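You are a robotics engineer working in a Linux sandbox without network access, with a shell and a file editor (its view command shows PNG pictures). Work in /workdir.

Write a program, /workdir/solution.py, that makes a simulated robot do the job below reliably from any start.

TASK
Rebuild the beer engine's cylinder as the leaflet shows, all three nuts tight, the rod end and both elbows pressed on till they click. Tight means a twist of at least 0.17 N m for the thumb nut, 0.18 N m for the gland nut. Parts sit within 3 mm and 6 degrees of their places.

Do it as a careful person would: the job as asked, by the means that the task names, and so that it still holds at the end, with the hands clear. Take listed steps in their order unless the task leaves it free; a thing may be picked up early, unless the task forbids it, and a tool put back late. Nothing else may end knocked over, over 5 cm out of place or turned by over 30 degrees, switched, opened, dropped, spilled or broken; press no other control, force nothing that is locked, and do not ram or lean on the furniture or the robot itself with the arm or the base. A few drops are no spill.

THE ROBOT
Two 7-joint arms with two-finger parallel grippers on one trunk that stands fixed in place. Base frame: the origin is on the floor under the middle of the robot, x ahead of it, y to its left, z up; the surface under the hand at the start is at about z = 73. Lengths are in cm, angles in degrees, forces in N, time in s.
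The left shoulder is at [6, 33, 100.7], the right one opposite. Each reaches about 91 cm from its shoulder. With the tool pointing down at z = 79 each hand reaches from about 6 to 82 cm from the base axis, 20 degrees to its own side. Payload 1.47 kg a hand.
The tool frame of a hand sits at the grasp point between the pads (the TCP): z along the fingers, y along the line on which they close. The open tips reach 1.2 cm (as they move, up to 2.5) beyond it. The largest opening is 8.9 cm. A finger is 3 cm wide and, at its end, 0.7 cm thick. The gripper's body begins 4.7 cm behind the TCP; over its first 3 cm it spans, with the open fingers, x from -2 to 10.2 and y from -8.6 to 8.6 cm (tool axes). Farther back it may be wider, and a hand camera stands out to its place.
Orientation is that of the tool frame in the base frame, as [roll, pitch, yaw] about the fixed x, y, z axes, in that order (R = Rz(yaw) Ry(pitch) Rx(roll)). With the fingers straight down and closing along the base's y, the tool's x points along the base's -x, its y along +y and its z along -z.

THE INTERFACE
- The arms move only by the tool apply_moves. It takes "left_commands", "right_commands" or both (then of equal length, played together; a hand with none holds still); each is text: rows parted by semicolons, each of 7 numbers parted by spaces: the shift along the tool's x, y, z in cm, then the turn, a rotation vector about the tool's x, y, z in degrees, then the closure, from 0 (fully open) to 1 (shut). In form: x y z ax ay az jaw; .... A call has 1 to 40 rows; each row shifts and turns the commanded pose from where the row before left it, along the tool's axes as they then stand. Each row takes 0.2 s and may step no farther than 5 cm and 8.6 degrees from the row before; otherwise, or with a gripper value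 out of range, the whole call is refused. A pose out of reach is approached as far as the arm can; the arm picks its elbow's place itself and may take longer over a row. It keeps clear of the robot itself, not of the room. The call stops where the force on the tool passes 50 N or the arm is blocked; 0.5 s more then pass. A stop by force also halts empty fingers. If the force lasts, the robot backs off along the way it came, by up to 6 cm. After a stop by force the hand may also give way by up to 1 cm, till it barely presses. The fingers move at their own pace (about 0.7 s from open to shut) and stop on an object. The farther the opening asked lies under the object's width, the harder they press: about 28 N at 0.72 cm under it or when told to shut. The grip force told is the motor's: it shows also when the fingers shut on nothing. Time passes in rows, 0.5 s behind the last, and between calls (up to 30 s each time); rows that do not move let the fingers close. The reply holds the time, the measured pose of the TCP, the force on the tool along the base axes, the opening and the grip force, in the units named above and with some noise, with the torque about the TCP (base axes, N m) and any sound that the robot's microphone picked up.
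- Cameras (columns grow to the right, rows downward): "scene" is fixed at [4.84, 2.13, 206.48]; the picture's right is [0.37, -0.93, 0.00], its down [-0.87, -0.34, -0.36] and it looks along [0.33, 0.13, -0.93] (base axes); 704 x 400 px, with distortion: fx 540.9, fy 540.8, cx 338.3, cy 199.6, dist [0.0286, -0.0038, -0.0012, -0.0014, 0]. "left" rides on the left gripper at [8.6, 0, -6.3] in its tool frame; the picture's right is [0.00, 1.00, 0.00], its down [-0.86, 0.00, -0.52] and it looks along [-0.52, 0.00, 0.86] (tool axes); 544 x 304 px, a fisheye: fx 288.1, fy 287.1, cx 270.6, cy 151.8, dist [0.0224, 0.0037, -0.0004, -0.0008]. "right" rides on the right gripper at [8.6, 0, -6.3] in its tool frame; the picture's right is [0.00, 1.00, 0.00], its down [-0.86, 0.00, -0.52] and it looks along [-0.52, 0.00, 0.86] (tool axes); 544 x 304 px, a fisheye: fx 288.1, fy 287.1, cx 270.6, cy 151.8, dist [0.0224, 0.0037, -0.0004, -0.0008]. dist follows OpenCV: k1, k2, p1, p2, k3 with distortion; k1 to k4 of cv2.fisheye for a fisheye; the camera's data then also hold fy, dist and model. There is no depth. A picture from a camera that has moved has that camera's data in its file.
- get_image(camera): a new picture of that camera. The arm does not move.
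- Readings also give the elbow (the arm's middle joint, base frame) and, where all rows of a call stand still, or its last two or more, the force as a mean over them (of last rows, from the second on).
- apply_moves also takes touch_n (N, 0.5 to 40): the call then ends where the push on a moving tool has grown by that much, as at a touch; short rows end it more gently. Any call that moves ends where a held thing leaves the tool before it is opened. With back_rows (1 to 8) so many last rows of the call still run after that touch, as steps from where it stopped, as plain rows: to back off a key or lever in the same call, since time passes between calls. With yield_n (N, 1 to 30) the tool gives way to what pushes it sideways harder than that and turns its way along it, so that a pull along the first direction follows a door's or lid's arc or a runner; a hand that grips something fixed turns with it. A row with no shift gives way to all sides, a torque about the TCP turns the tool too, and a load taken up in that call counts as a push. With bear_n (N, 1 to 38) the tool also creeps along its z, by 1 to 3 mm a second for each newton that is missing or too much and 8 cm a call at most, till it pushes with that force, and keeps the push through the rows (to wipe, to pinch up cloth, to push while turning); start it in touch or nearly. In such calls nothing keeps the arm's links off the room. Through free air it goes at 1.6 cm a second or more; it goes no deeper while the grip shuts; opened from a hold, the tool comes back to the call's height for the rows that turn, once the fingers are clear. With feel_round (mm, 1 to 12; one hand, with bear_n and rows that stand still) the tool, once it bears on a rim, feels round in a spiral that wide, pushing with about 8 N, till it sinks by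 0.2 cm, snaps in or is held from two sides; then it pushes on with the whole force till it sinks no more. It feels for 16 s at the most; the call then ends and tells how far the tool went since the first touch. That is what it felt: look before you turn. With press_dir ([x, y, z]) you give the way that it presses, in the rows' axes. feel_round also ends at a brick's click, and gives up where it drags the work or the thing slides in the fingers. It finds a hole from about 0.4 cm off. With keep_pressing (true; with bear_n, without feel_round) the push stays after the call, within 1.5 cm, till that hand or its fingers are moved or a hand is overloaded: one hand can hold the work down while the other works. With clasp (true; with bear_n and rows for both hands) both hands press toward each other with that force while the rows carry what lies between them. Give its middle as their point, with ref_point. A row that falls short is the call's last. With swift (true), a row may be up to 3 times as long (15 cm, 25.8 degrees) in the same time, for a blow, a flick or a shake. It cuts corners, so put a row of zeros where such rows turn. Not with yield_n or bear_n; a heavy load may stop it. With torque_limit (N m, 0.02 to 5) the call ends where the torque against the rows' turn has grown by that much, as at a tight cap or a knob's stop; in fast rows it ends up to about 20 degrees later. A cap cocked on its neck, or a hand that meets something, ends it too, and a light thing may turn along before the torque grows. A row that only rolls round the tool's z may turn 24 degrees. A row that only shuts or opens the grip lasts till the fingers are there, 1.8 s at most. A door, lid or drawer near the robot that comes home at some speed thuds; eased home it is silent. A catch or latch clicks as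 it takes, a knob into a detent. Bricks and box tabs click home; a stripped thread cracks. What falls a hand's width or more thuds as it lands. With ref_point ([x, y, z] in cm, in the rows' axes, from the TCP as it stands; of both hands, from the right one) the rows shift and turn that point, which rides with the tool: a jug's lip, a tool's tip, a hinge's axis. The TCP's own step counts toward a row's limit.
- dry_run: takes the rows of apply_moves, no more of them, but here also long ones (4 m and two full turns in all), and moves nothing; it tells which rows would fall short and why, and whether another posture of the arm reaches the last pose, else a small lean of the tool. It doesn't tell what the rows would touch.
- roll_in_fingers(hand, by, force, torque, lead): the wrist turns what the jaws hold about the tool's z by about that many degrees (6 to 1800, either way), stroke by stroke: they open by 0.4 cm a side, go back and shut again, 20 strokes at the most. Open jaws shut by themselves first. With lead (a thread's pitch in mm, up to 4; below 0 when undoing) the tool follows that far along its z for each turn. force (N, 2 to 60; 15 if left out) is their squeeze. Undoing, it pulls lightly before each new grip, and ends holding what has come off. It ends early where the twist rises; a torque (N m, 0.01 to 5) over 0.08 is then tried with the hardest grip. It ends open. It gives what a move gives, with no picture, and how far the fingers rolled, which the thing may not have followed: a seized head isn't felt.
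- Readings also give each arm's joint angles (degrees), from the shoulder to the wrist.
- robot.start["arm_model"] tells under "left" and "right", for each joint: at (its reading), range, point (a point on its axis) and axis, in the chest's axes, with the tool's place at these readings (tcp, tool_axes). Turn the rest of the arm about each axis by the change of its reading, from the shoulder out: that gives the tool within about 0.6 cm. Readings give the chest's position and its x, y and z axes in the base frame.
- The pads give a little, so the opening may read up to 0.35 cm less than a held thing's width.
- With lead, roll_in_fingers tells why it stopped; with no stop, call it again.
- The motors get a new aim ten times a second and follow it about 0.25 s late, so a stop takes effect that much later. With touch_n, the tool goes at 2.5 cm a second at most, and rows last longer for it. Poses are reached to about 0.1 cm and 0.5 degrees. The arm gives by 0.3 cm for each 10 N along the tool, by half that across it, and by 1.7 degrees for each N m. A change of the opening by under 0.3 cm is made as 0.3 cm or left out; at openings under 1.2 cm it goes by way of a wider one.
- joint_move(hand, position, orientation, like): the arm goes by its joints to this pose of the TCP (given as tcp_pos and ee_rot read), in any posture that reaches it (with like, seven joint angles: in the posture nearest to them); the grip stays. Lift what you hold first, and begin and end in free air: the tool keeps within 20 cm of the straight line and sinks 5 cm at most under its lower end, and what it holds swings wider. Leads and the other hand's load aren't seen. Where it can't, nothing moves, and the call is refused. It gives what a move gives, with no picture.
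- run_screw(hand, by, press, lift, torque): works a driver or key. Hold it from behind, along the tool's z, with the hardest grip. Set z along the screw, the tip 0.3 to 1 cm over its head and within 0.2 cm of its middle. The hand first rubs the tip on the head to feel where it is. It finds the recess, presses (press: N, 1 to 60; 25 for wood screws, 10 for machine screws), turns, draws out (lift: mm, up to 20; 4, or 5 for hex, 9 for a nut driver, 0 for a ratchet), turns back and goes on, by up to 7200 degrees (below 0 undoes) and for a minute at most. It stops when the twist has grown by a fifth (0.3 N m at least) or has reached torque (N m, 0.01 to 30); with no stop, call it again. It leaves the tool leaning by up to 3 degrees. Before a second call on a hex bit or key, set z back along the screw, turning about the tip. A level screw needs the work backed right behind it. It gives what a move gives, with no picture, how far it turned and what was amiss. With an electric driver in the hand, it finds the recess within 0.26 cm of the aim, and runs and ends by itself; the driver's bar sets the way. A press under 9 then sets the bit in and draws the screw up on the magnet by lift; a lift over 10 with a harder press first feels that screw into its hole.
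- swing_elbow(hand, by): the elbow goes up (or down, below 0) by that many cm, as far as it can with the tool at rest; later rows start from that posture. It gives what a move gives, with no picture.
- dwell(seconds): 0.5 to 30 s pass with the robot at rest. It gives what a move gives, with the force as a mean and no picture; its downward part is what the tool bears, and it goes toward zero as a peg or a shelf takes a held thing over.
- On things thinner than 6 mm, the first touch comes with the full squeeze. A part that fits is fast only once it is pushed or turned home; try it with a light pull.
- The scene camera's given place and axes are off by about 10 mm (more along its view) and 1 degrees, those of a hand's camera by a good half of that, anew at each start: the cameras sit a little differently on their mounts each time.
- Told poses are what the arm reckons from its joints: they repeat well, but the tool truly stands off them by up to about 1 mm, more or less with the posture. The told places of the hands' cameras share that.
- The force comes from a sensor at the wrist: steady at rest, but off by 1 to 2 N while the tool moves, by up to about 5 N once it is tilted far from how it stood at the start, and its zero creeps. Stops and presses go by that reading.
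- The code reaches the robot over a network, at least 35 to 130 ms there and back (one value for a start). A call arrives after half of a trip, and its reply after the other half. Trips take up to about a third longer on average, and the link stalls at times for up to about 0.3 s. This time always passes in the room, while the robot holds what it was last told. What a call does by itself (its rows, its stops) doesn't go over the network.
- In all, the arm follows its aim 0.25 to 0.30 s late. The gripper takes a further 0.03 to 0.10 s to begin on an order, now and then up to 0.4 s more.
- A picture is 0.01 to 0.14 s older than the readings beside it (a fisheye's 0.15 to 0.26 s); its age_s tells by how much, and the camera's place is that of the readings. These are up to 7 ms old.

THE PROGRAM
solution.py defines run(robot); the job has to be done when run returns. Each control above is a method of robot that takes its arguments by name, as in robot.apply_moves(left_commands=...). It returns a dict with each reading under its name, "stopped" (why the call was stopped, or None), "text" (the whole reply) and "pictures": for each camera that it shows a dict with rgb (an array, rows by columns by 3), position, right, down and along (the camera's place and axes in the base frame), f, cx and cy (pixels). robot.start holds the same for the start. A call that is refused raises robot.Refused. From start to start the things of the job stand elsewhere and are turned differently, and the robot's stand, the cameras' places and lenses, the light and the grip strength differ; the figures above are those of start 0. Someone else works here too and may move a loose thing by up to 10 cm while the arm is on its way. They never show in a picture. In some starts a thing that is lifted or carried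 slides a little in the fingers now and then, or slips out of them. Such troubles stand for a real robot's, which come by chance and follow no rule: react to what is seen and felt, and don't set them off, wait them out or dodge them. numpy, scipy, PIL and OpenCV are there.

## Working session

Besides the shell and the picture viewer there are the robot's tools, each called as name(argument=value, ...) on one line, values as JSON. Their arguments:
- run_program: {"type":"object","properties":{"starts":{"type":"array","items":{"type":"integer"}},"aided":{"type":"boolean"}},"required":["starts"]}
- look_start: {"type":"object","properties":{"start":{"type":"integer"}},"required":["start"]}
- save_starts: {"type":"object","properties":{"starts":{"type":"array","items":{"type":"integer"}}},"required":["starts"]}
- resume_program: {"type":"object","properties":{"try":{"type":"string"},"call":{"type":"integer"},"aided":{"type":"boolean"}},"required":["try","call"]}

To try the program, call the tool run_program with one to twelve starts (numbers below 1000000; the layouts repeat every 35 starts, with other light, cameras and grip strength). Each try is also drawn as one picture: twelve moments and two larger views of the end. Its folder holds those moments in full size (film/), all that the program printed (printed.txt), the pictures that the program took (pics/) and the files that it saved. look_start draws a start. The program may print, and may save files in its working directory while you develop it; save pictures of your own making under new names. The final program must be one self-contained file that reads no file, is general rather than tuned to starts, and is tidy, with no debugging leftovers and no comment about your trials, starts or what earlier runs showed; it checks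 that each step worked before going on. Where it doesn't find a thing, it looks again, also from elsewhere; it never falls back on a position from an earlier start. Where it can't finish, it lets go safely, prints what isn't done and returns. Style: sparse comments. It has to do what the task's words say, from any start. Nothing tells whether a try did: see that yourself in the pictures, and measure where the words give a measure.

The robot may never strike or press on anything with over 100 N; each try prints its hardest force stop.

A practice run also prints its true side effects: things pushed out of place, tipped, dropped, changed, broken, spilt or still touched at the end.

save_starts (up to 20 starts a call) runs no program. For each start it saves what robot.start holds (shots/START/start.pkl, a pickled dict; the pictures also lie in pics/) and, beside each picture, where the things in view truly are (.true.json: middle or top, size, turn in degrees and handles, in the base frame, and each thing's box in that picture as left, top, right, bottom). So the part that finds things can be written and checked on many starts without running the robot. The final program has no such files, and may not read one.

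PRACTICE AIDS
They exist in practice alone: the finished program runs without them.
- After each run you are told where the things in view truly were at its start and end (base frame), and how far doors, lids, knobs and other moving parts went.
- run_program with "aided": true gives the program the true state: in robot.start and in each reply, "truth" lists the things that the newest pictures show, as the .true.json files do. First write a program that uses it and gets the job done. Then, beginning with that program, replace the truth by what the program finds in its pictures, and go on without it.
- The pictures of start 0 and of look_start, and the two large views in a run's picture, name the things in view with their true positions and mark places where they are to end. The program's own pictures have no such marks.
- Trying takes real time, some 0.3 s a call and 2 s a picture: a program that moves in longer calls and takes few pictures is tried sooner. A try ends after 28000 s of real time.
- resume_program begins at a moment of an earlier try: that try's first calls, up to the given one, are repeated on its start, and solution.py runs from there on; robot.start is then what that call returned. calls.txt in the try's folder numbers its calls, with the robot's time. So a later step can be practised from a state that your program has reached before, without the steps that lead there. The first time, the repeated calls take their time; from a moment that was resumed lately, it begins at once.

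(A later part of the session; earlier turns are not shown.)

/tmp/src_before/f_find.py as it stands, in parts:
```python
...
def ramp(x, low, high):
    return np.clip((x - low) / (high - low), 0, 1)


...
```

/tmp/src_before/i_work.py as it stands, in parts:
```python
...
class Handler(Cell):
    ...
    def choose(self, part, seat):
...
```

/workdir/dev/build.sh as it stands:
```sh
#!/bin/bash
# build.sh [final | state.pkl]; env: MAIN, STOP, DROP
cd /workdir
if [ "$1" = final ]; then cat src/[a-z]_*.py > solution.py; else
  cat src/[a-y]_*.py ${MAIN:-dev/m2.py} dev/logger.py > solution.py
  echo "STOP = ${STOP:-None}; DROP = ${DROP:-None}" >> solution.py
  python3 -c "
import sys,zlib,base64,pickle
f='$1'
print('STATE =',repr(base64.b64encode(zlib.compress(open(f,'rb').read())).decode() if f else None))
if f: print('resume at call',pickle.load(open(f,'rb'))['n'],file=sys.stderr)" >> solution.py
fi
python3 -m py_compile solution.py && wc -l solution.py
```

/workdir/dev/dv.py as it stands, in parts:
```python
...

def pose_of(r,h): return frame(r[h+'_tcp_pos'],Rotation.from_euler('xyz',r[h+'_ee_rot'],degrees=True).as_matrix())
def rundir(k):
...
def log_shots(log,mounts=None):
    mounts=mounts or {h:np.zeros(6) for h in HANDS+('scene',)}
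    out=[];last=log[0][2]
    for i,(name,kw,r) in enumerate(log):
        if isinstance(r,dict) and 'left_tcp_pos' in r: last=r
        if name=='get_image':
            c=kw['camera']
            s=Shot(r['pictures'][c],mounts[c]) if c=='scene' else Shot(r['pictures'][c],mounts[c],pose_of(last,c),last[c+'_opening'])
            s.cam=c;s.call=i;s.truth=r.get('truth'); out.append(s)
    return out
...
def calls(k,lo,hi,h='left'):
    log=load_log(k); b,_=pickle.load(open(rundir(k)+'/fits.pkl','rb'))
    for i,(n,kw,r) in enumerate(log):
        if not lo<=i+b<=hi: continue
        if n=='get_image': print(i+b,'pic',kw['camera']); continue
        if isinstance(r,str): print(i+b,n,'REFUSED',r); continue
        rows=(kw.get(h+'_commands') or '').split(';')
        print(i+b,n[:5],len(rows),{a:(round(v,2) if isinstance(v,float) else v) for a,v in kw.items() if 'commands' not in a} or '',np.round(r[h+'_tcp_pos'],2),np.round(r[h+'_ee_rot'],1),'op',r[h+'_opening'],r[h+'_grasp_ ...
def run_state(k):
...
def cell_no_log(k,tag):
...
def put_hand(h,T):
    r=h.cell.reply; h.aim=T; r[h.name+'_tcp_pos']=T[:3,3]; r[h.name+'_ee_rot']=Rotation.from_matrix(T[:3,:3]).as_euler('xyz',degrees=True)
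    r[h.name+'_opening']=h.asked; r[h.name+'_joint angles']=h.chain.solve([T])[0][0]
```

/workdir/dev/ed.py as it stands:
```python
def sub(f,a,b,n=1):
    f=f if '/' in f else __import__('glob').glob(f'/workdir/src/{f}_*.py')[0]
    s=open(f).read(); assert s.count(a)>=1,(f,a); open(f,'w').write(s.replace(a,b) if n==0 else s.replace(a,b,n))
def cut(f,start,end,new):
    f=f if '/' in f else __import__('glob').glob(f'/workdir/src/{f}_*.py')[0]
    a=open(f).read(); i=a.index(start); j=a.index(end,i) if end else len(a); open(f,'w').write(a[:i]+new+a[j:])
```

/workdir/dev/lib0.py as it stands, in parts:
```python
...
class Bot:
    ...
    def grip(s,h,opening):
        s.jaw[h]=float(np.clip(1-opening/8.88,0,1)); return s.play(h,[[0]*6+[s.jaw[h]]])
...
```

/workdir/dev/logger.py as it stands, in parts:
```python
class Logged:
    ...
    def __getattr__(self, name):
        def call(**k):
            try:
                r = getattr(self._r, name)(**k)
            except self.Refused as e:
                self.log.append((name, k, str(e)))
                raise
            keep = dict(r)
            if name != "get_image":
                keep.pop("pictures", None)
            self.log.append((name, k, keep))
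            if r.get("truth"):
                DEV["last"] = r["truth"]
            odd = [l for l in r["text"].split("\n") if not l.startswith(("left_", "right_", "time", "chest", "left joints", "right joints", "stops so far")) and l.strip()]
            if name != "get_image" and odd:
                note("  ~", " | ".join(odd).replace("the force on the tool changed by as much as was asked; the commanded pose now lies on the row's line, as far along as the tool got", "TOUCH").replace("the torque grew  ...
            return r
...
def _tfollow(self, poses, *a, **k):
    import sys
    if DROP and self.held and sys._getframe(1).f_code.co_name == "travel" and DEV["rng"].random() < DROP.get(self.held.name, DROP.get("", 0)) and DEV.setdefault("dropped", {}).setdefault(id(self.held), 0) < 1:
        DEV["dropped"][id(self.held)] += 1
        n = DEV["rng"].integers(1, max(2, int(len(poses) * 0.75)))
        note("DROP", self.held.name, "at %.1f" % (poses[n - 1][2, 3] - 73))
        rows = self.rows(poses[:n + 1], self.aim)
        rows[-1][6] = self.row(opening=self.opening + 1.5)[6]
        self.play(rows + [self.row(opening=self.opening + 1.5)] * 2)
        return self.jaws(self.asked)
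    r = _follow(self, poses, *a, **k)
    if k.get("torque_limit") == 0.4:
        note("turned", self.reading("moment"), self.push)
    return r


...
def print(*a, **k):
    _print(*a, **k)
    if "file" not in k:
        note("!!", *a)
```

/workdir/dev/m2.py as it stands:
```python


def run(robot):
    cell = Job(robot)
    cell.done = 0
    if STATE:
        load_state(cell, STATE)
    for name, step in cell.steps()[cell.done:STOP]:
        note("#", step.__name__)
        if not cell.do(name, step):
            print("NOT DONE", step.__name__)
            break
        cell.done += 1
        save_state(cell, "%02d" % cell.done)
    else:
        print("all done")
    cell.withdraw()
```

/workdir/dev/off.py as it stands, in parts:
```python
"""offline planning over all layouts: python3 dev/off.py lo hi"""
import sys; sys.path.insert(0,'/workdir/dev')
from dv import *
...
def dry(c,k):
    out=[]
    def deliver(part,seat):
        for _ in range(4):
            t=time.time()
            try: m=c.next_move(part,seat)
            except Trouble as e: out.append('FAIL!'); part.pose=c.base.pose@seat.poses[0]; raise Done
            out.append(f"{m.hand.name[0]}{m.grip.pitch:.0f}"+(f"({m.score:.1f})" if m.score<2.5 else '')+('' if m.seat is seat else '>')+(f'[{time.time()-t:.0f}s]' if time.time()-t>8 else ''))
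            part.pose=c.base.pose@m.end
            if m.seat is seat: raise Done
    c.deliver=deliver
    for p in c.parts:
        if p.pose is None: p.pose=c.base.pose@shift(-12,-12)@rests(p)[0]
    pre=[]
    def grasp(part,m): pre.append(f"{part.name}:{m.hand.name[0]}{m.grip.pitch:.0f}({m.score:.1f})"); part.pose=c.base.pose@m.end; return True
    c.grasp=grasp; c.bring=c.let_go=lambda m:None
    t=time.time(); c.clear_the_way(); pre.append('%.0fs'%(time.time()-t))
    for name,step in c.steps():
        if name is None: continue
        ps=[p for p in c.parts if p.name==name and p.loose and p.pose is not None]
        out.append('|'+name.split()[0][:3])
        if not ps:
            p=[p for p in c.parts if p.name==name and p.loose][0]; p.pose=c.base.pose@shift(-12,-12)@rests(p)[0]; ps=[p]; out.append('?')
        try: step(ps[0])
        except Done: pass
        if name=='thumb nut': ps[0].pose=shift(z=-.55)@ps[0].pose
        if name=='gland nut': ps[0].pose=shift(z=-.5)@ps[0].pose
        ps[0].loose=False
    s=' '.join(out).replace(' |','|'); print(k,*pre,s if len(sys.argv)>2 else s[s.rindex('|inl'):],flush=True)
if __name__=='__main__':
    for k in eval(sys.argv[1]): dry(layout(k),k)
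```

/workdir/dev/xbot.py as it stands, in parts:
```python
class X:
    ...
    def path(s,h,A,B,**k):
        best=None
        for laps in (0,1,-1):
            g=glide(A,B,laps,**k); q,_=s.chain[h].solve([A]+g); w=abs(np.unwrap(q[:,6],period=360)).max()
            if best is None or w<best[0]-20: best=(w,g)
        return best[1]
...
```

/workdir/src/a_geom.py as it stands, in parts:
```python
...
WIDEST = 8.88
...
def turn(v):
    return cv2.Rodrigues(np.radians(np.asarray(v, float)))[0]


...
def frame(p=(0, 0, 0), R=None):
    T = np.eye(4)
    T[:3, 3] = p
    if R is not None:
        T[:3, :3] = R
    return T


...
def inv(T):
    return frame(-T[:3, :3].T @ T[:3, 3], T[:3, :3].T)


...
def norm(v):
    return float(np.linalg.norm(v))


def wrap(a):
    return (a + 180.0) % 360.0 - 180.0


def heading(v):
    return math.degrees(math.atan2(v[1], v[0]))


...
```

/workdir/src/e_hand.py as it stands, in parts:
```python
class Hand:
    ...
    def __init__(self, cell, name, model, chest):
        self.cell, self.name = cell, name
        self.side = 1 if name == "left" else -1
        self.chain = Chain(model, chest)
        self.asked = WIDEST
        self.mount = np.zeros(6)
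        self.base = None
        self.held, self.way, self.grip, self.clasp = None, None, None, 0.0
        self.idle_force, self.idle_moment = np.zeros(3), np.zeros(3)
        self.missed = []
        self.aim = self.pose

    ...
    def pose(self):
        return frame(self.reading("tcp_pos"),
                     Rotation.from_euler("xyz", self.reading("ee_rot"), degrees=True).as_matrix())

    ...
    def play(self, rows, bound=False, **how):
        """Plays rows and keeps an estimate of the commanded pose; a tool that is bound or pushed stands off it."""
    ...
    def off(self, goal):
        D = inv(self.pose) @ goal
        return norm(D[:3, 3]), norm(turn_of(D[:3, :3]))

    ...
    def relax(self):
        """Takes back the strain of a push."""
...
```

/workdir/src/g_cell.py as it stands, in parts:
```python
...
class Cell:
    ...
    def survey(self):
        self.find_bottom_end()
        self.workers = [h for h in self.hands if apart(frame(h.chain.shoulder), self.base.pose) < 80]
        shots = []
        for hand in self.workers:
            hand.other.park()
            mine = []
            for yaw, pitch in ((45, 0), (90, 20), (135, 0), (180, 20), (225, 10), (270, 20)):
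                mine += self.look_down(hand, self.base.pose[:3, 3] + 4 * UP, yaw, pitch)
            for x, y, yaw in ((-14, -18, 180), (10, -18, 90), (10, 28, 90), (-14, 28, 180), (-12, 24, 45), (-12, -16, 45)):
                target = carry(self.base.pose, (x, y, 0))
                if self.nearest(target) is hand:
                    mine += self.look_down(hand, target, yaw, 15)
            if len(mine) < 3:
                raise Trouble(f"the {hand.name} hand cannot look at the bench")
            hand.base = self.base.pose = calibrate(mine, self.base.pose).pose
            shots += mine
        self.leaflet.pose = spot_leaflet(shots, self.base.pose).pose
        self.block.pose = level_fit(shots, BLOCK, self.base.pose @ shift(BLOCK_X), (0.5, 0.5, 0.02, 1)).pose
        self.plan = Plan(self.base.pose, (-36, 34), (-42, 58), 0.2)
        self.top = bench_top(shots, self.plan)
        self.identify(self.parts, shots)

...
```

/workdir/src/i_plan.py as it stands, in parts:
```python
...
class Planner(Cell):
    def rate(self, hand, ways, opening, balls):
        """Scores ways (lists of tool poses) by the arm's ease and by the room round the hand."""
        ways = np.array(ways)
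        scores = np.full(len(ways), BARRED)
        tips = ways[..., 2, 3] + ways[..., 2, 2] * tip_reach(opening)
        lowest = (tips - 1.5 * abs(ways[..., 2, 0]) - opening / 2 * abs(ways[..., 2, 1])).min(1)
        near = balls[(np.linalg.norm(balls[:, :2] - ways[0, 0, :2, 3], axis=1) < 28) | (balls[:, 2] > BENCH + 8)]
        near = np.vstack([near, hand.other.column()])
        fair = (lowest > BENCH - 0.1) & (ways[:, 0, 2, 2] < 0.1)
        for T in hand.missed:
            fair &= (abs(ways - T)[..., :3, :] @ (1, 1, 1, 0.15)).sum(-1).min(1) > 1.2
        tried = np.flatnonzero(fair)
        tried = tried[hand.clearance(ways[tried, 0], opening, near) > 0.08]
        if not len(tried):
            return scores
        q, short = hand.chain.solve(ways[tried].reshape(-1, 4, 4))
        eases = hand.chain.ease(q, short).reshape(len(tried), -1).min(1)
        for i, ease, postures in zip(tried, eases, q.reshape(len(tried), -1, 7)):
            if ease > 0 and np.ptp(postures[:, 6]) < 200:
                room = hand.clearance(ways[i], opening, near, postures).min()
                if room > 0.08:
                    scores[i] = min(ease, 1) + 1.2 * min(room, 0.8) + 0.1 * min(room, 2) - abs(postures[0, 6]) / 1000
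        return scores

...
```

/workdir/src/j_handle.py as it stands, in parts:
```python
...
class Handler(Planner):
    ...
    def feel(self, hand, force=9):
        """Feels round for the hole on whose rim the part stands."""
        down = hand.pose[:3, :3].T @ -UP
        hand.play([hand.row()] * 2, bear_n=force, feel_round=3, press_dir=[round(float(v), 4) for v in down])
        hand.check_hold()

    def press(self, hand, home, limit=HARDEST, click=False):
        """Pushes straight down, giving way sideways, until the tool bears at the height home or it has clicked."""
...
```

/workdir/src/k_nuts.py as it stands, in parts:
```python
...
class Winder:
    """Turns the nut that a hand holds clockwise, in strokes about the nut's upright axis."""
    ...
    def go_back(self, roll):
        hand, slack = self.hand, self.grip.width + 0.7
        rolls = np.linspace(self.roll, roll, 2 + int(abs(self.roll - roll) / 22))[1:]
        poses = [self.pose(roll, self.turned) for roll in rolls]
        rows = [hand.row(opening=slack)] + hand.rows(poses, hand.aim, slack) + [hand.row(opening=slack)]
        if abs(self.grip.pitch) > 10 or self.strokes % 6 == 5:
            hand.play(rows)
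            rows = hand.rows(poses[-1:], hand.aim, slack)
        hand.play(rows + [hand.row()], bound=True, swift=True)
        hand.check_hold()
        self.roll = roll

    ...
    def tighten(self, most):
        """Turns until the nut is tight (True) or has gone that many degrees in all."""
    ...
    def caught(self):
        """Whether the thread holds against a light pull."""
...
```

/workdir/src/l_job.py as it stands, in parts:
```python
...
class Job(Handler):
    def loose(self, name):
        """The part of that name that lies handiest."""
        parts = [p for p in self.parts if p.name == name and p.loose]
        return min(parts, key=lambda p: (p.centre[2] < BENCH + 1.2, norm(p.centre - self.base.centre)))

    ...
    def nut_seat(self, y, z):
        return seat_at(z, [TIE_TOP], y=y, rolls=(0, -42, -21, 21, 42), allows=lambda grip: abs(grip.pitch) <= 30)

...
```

View /tmp/m.png

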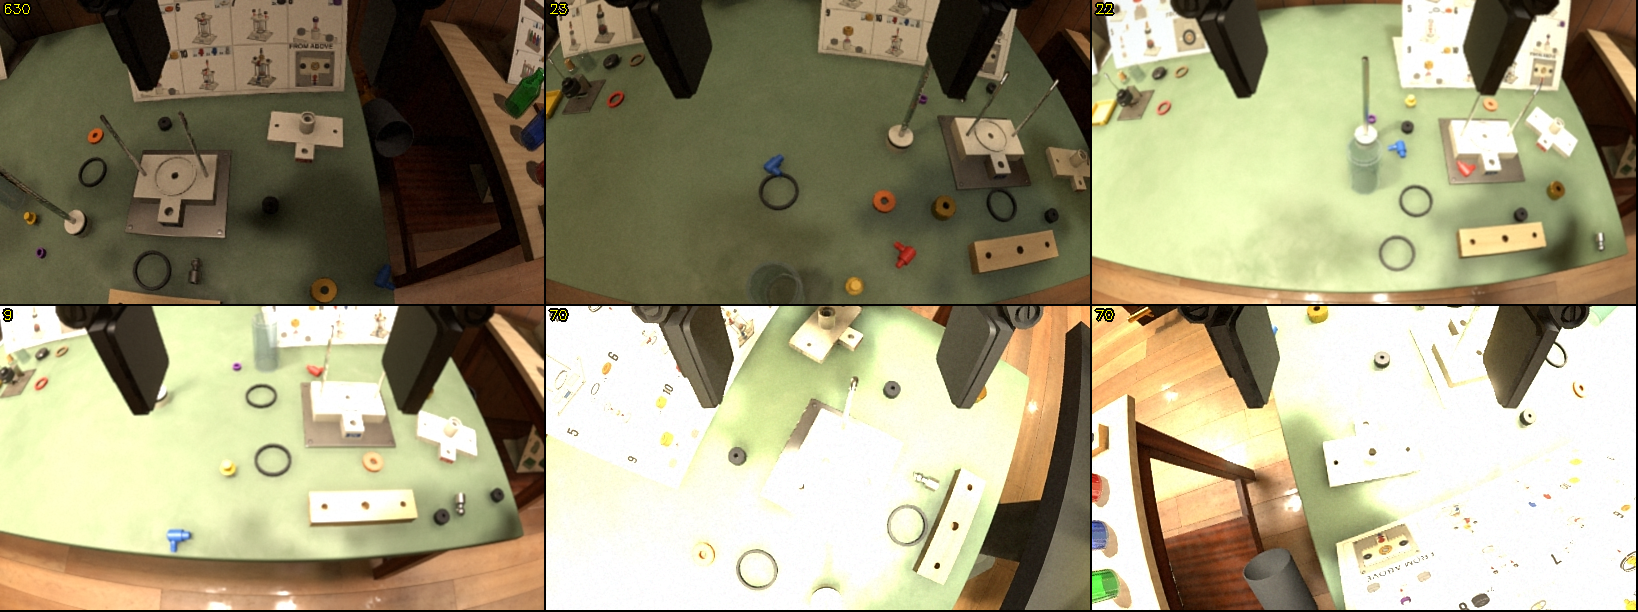

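```bash
cd /workdir && cat > /tmp/e.py <<'E'
import sys; sys.path.insert(0,'/workdir/dev')
from ed import *
sub('e','''        self.mount = np.zeros(6)
''','''        self.mount, self.glare = np.zeros(6), 0.0
''')
sub('g','''            hand.base = self.base.pose = calibrate''','''            hand.glare = ramp(np.mean([s.rgb[..., 1] > 250 for s in mine]), 0.12, 0.5)
            hand.base = self.base.pose = calibrate''')
sub('i','''                    scores[i] = min(ease, 1) + 1.2 * min(room, 0.8) + 0.1 * min(room, 2) - abs(postures[0, 6]) / 1000
        return scores''','''                    scores[i] = min(ease, 1) + 1.2 * min(room, 0.8) + 0.1 * min(room, 2) - abs(postures[0, 6]) / 1000
        return scores - 2 * hand.glare''')
sub('dev/logger.py','''            keep = dict(r)
''','''            if r.get("time", 0) - self.start["time"] > 2500:
                raise SystemError("dev time cap")
            keep = dict(r)
''')
E
python3 /tmp/e.py; cat > dev/fake.py <<'E'
import sys; sys.path.insert(0,'/workdir/dev')
from dv import *
def attach(c):
    class F:
        class Refused(Exception): pass
        n=0; t=0; nut=0
        def apply_moves(s,left_commands=None,right_commands=None,swift=False,**k):
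            h='left' if left_commands else 'right'; r=dict(c.reply); T=pose_of(r,h); assert set(k)<={'torque_limit','touch_n','bear_n','feel_round','press_dir'}
            for row in (left_commands or right_commands).split(';'):
                v=np.array(row.split(),float); assert norm(v[3:6])<=8.6*(3 if swift else 1),v
                y=heading(T[:3,1]); T=T@frame(v[:3],turn(v[3:6])); s.t+=.2
                if (1-v[6])*WIDEST<2.4: s.nut+=wrap(y-heading(T[:3,1]))
            r.update({h+'_tcp_pos':T[:3,3],h+'_ee_rot':Rotation.from_matrix(T[:3,:3]).as_euler('xyz',degrees=True),'stopped':None,'text':'',h+'_opening':2.5,h+'_grasp_force':20,h+'_moment':[0,0,np.clip((s.nut-2000)/1500,0,.22)]})
            s.n+=1; s.t+=.65; return r
    c.robot=F(); return c.robot
if __name__=='__main__':
  for k in ('030_start71','030_start72'):
    c=cell_no_log(k,'09'); f=attach(c); p=c.loose('thumb nut'); m=c.choose(p,c.nut_seat(5,17.05)); h=m.hand
    h.held,h.grip,h.clasp,h.asked=p,inv(m.grip.pose),2.5,1.5; g=h.base@m.end@m.grip.pose; put_hand(h,g)
    w=Winder(m,g,.1); print(m.grip.pitch,w.tighten(400),w.caught(),w.tighten(3400),w.turned,f.nut,f.n,f.t,(h.pose@h.grip-g@h.grip)[:3,3]); h.relax(); c.press(h,h.pose[2,3]-.5)
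E
python3 dev/fake.py; (python3 dev/off.py "range(0,35,2)" 1 > /tmp/o1.txt 2>&1 & python3 dev/off.py "range(1,35,2)" 1 > /tmp/o2.txt 2>&1 ; wait) ; tail -3 /tmp/o1.txt
```

```text
  File "<src>", line 715, in play
  File "<src>", line 1401, in call
AttributeError: 'R' object has no attribute 'apply_moves'Traceback (most recent call last):
  File "/workdir/dev/fake.py", line 20, in <module>
    w=Winder(m,g,.1); print(m.grip.pitch,w.tighten(400),w.caught(),w.tighten(3400),w.turned,f.nut,f.n,f.t,(h.pose@h.grip-g@h.grip)[:3,3]); h.relax(); c.press(h,h.pose[2,3]-.5)
                                         ~~~~~~~~~^^^^^
  File "<src>", line 2325, in tighten
  File "<src>", line 2305, in wind
  File "<src>", line 2285, in go_back
  File "<src>", line 715, in play
  File "<src>", line 1401, in call
  File "/workdir/dev/fake.py", line 10, in apply_moves
    v=np.array(row.split(),float); assert norm(v[3:6])<=8.6*(3 if swift else 1),v
                                          ^^^^^^^^^^^^^^^^^^^^^^^^^^^^^^^^^^^^^
AssertionError: [ -0.      0.     -0.      0.      0.    -16.5     0.647]
```

```bash
cd /workdir && cat > /tmp/e.py <<'E'
import sys; sys.path.insert(0,'/workdir/dev')
from ed import *
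sub('k','            hand.play(rows)\n','            hand.play(rows, swift=True)\n')
sub('dev/off.py','    c.deliver=deliver\n','    c.deliver=deliver; c.rod_tip=lambda p:np.zeros(3)\n')
E
python3 /tmp/e.py; python3 dev/fake.py; (python3 dev/off.py "range(0,35,2)" 1 > /tmp/o1.txt 2>&1 & python3 dev/off.py "range(1,35,2)" 1 > /tmp/o2.txt 2>&1 ; wait) ; cat /tmp/o1.txt /tmp/o2.txt | sort -n | sed 's/|[a-z]* /|/g'
```

```text
0 False False True 2706.0 2706.000000000015 115 176.94999999999985 [ 0.009  0.019 -0.6  ]
0 False False True 2533.0 2533.000000000069 101 158.85000000000028 [ 0.13   0.017 -0.59 ]
0 1s |r0|l0|l0|l0|l0|r50(2.2)|l15|l0|l0|l0|l0|r55> r-34(1.7)|l55> r0|l56
1 1s |l0|l0|l0|l0|l0|l50(1.9)|l30|l0|r30|l0|l0|l-32> r-34(1.7)|r55> l0|l85
2 1s |r0|r0|r0|r0|r10|r50(2.1)|r0|r0|r0|r0|r0|r90> r-48> r-34(1.8)|r55> r0|r72
3 outlet elbow:r102(5.4) 3s |l0|l40(2.3)|l0|r0|r0|r50(2.1)|r0|r0|l0|l0|r0|r55> l-34(1.8)|l55> l0|r96> r52
4 1s |l0|r0|l0|l10|l0|r50(2.2)|r0|r0|r0|l0|l10|r55> r-38(1.8)|r89>[17s] l55> r0|r85
5 1s |r0|l0|l10|l20|r10|r50(2.1)|r15|l10|r0|l10|l10|l55> l-34(1.7)|l55> r0|r52
6 outlet elbow:l102(4.6) 21s |l0|l0|l0|l10|l10|r50(2.2)|l15(2.0)|l0|l0|l10|l0|l90> r55> r-34(1.7)|r55> l0|r72
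7 1s |l0|l0|l0|l0|l0|l50(2.1)|l15|l0|l10|l0|l0|l-48> r-34(1.7)|r62> l0|l52
8 1s |l0|l0|l0|l0|l0|l50(2.1)|l15|l0|l0|l0|l0|l90>[8s] r55> r-34(1.7)|l55> l0|r47
9 outlet elbow:l90(5.8) 2s |l0|l0|l10|l0|r30|r50(2.2)|l0|l0|l0|l0|l20|l55> r-34(1.8)|l55> l0|r52
10 outlet elbow:l90(5.7) 2s |l0|l0|l0|l0|l0|r50(2.1)|r0|l0|r0|l10|l0|l55> l-34(1.8)|l55> r0|r56
11 1s |l0|l0|l0|l10|l0|r50(2.2)|r15|l0|l10|l10|l0|l55> r-34(1.7)|r65>[17s] r62> l0|r62
12 1s |r0|r0|r0|r20|r10|r50(2.1)|r0|r0|r0|r30|r0|r70> r-34(1.8)|r125>[8s] r55> r0|r85(2.2)
13 outlet elbow:l90(5.5) 3s |l0|l0|l0|l0|l0|r50(2.1)|r30|l0|l0|l10|l0|r70> r-34(1.7)|r55> l0|l52
14 11s |l0|l0|l10|l10|r10|l50(2.1)|r15|l0|r0|l0|l0|r78> l-38(1.5)|l90>[19s] r55> l0|r52
15 inlet elbow:l91(6.1) 2s |l0|r0|l0|l0|r10|r50(2.1)|r30|l0|l0|l10|l0|r55> r-34(1.7)|r91>[16s] r55> l0|l56
16 1s |r0|l0|l0|l10|l0|l50(2.1)|r30|l0|l10|l0|l0|l55> r-34(1.7)|l55> l0|l52
17 1s |l0|l0|l0|l0|r10|l50(2.1)|r15|l0|l0|l0|l0|l-48> r-34(1.7)|l-32> l0|l85
18 outlet elbow:l91(4.1) 5s |l0|r0|l0|l0|l0|r50(2.1)|r0|r0|l0|r0|l0|r55> r-34(1.8)|l55> r0|r52
19 inlet valve:l0(6.3) 2s |l0|r0|l0|l10|r20|r50(2.1)|l0|l0|r0|l0|r0|l55> l-38(1.8)|l55> r0|l52
20 inlet elbow:r102(4.5) 3s |l0|r0|r0|l0|l0|l50(2.0)|r0|r0|l10|r10|l0|l55> l-34(1.8)|l55> l0|l85
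21 inlet elbow:r91(4.4) 3s |l0|l0|l0|l0|l0|r50(2.1)|r0|r10|r0|l0|l0|r55> r-34(1.8)|l90>[17s] l55> r0|l109> l52
22 outlet elbow:l89(4.4) inlet elbow:l102(5.9) 4s |r0|l0|l0|l0|r0|r50(2.1)|l0|l0|r0|l0|l0|l-48> r-34(1.9)|r62> l0|r56
23 inlet elbow:l55(5.9) 3s |l0|l0|l-10|l0|l0|l50(2.1)|l0|l0|r10|l0|l0|r55> r-34(1.7)|r62> r0|l97> l52
24 outlet elbow:l62(5.4) 2s |l0|r0|l0|l0|l0|r50(2.2)|r15|l30|r0|l0|l0|l55> r-34(1.7)|l55> r0|r96> r52
25 1s |l0|r0|r0|l0|r0|r50(2.1)|r0|l0|r0|r0|l0|l-32> r-34(1.9)|l55> r0|r85(2.5)
26 1s |r0|l0|l10|r20|l10|r50(2.1)|r15|l30|r0|r30(1.6)|r10|r62> l-34(1.8)|r62> l0|l62
27 1s |l0|r0|l0|l0|l0|r50(2.1)|l0|l30|r0|l0|r10|r55> r-34(1.7)|l55> l0|r94> l52
28 outlet elbow:l89(4.6) 5s |l0|r0|l0|l0|l0|r50(2.1)|l15|l0|l0|l0|l0|l55> r-34(1.8)|r62> l0|r62
29 1s |r0|l0|l0|l0|l0|r50(2.1)|r0|l0|r0|l10|r20|r55> r-34(1.8)|l55> r0|l96> r52
30 1s |l0|l0|l0|l0|l0|r50(2.2)|l0|l0|l0|l0|l0|r55> r-34(1.7)|r55> l0|r62
31 inlet valve:r0(6.5) outlet elbow:l91(4.8) 11s |l0|l0|r0|l20|r10|r50(2.1)|r15|l0|r0|l10|l10|r55> l-34(1.8)|l55> r0|l97> r52
32 1s |l0|l-20> l0|l0|l0|l0|l50(1.9)|l0|l0|l0|l0|l0|l55(1.5)> l63(-1.3)|l-48> l10(2.4)|l62
33 inlet elbow:l78(5.8) outlet elbow:l91(4.7) 4s |l0|r0|l0|l0|l0|r50(2.1)|r0|r0|l0|r0|l0|l55> l-34(1.8)|l55> r0|r62
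34 1s |l0|l0|l0|l0|r10|r50(2.0)|l0|l10|r0|l0|l0|l78> r-34(1.8)|l90>[16s] r55> r0|r52
```

```bash
cd /workdir && bash dev/build.sh
```

```text
2801 solution.py
```

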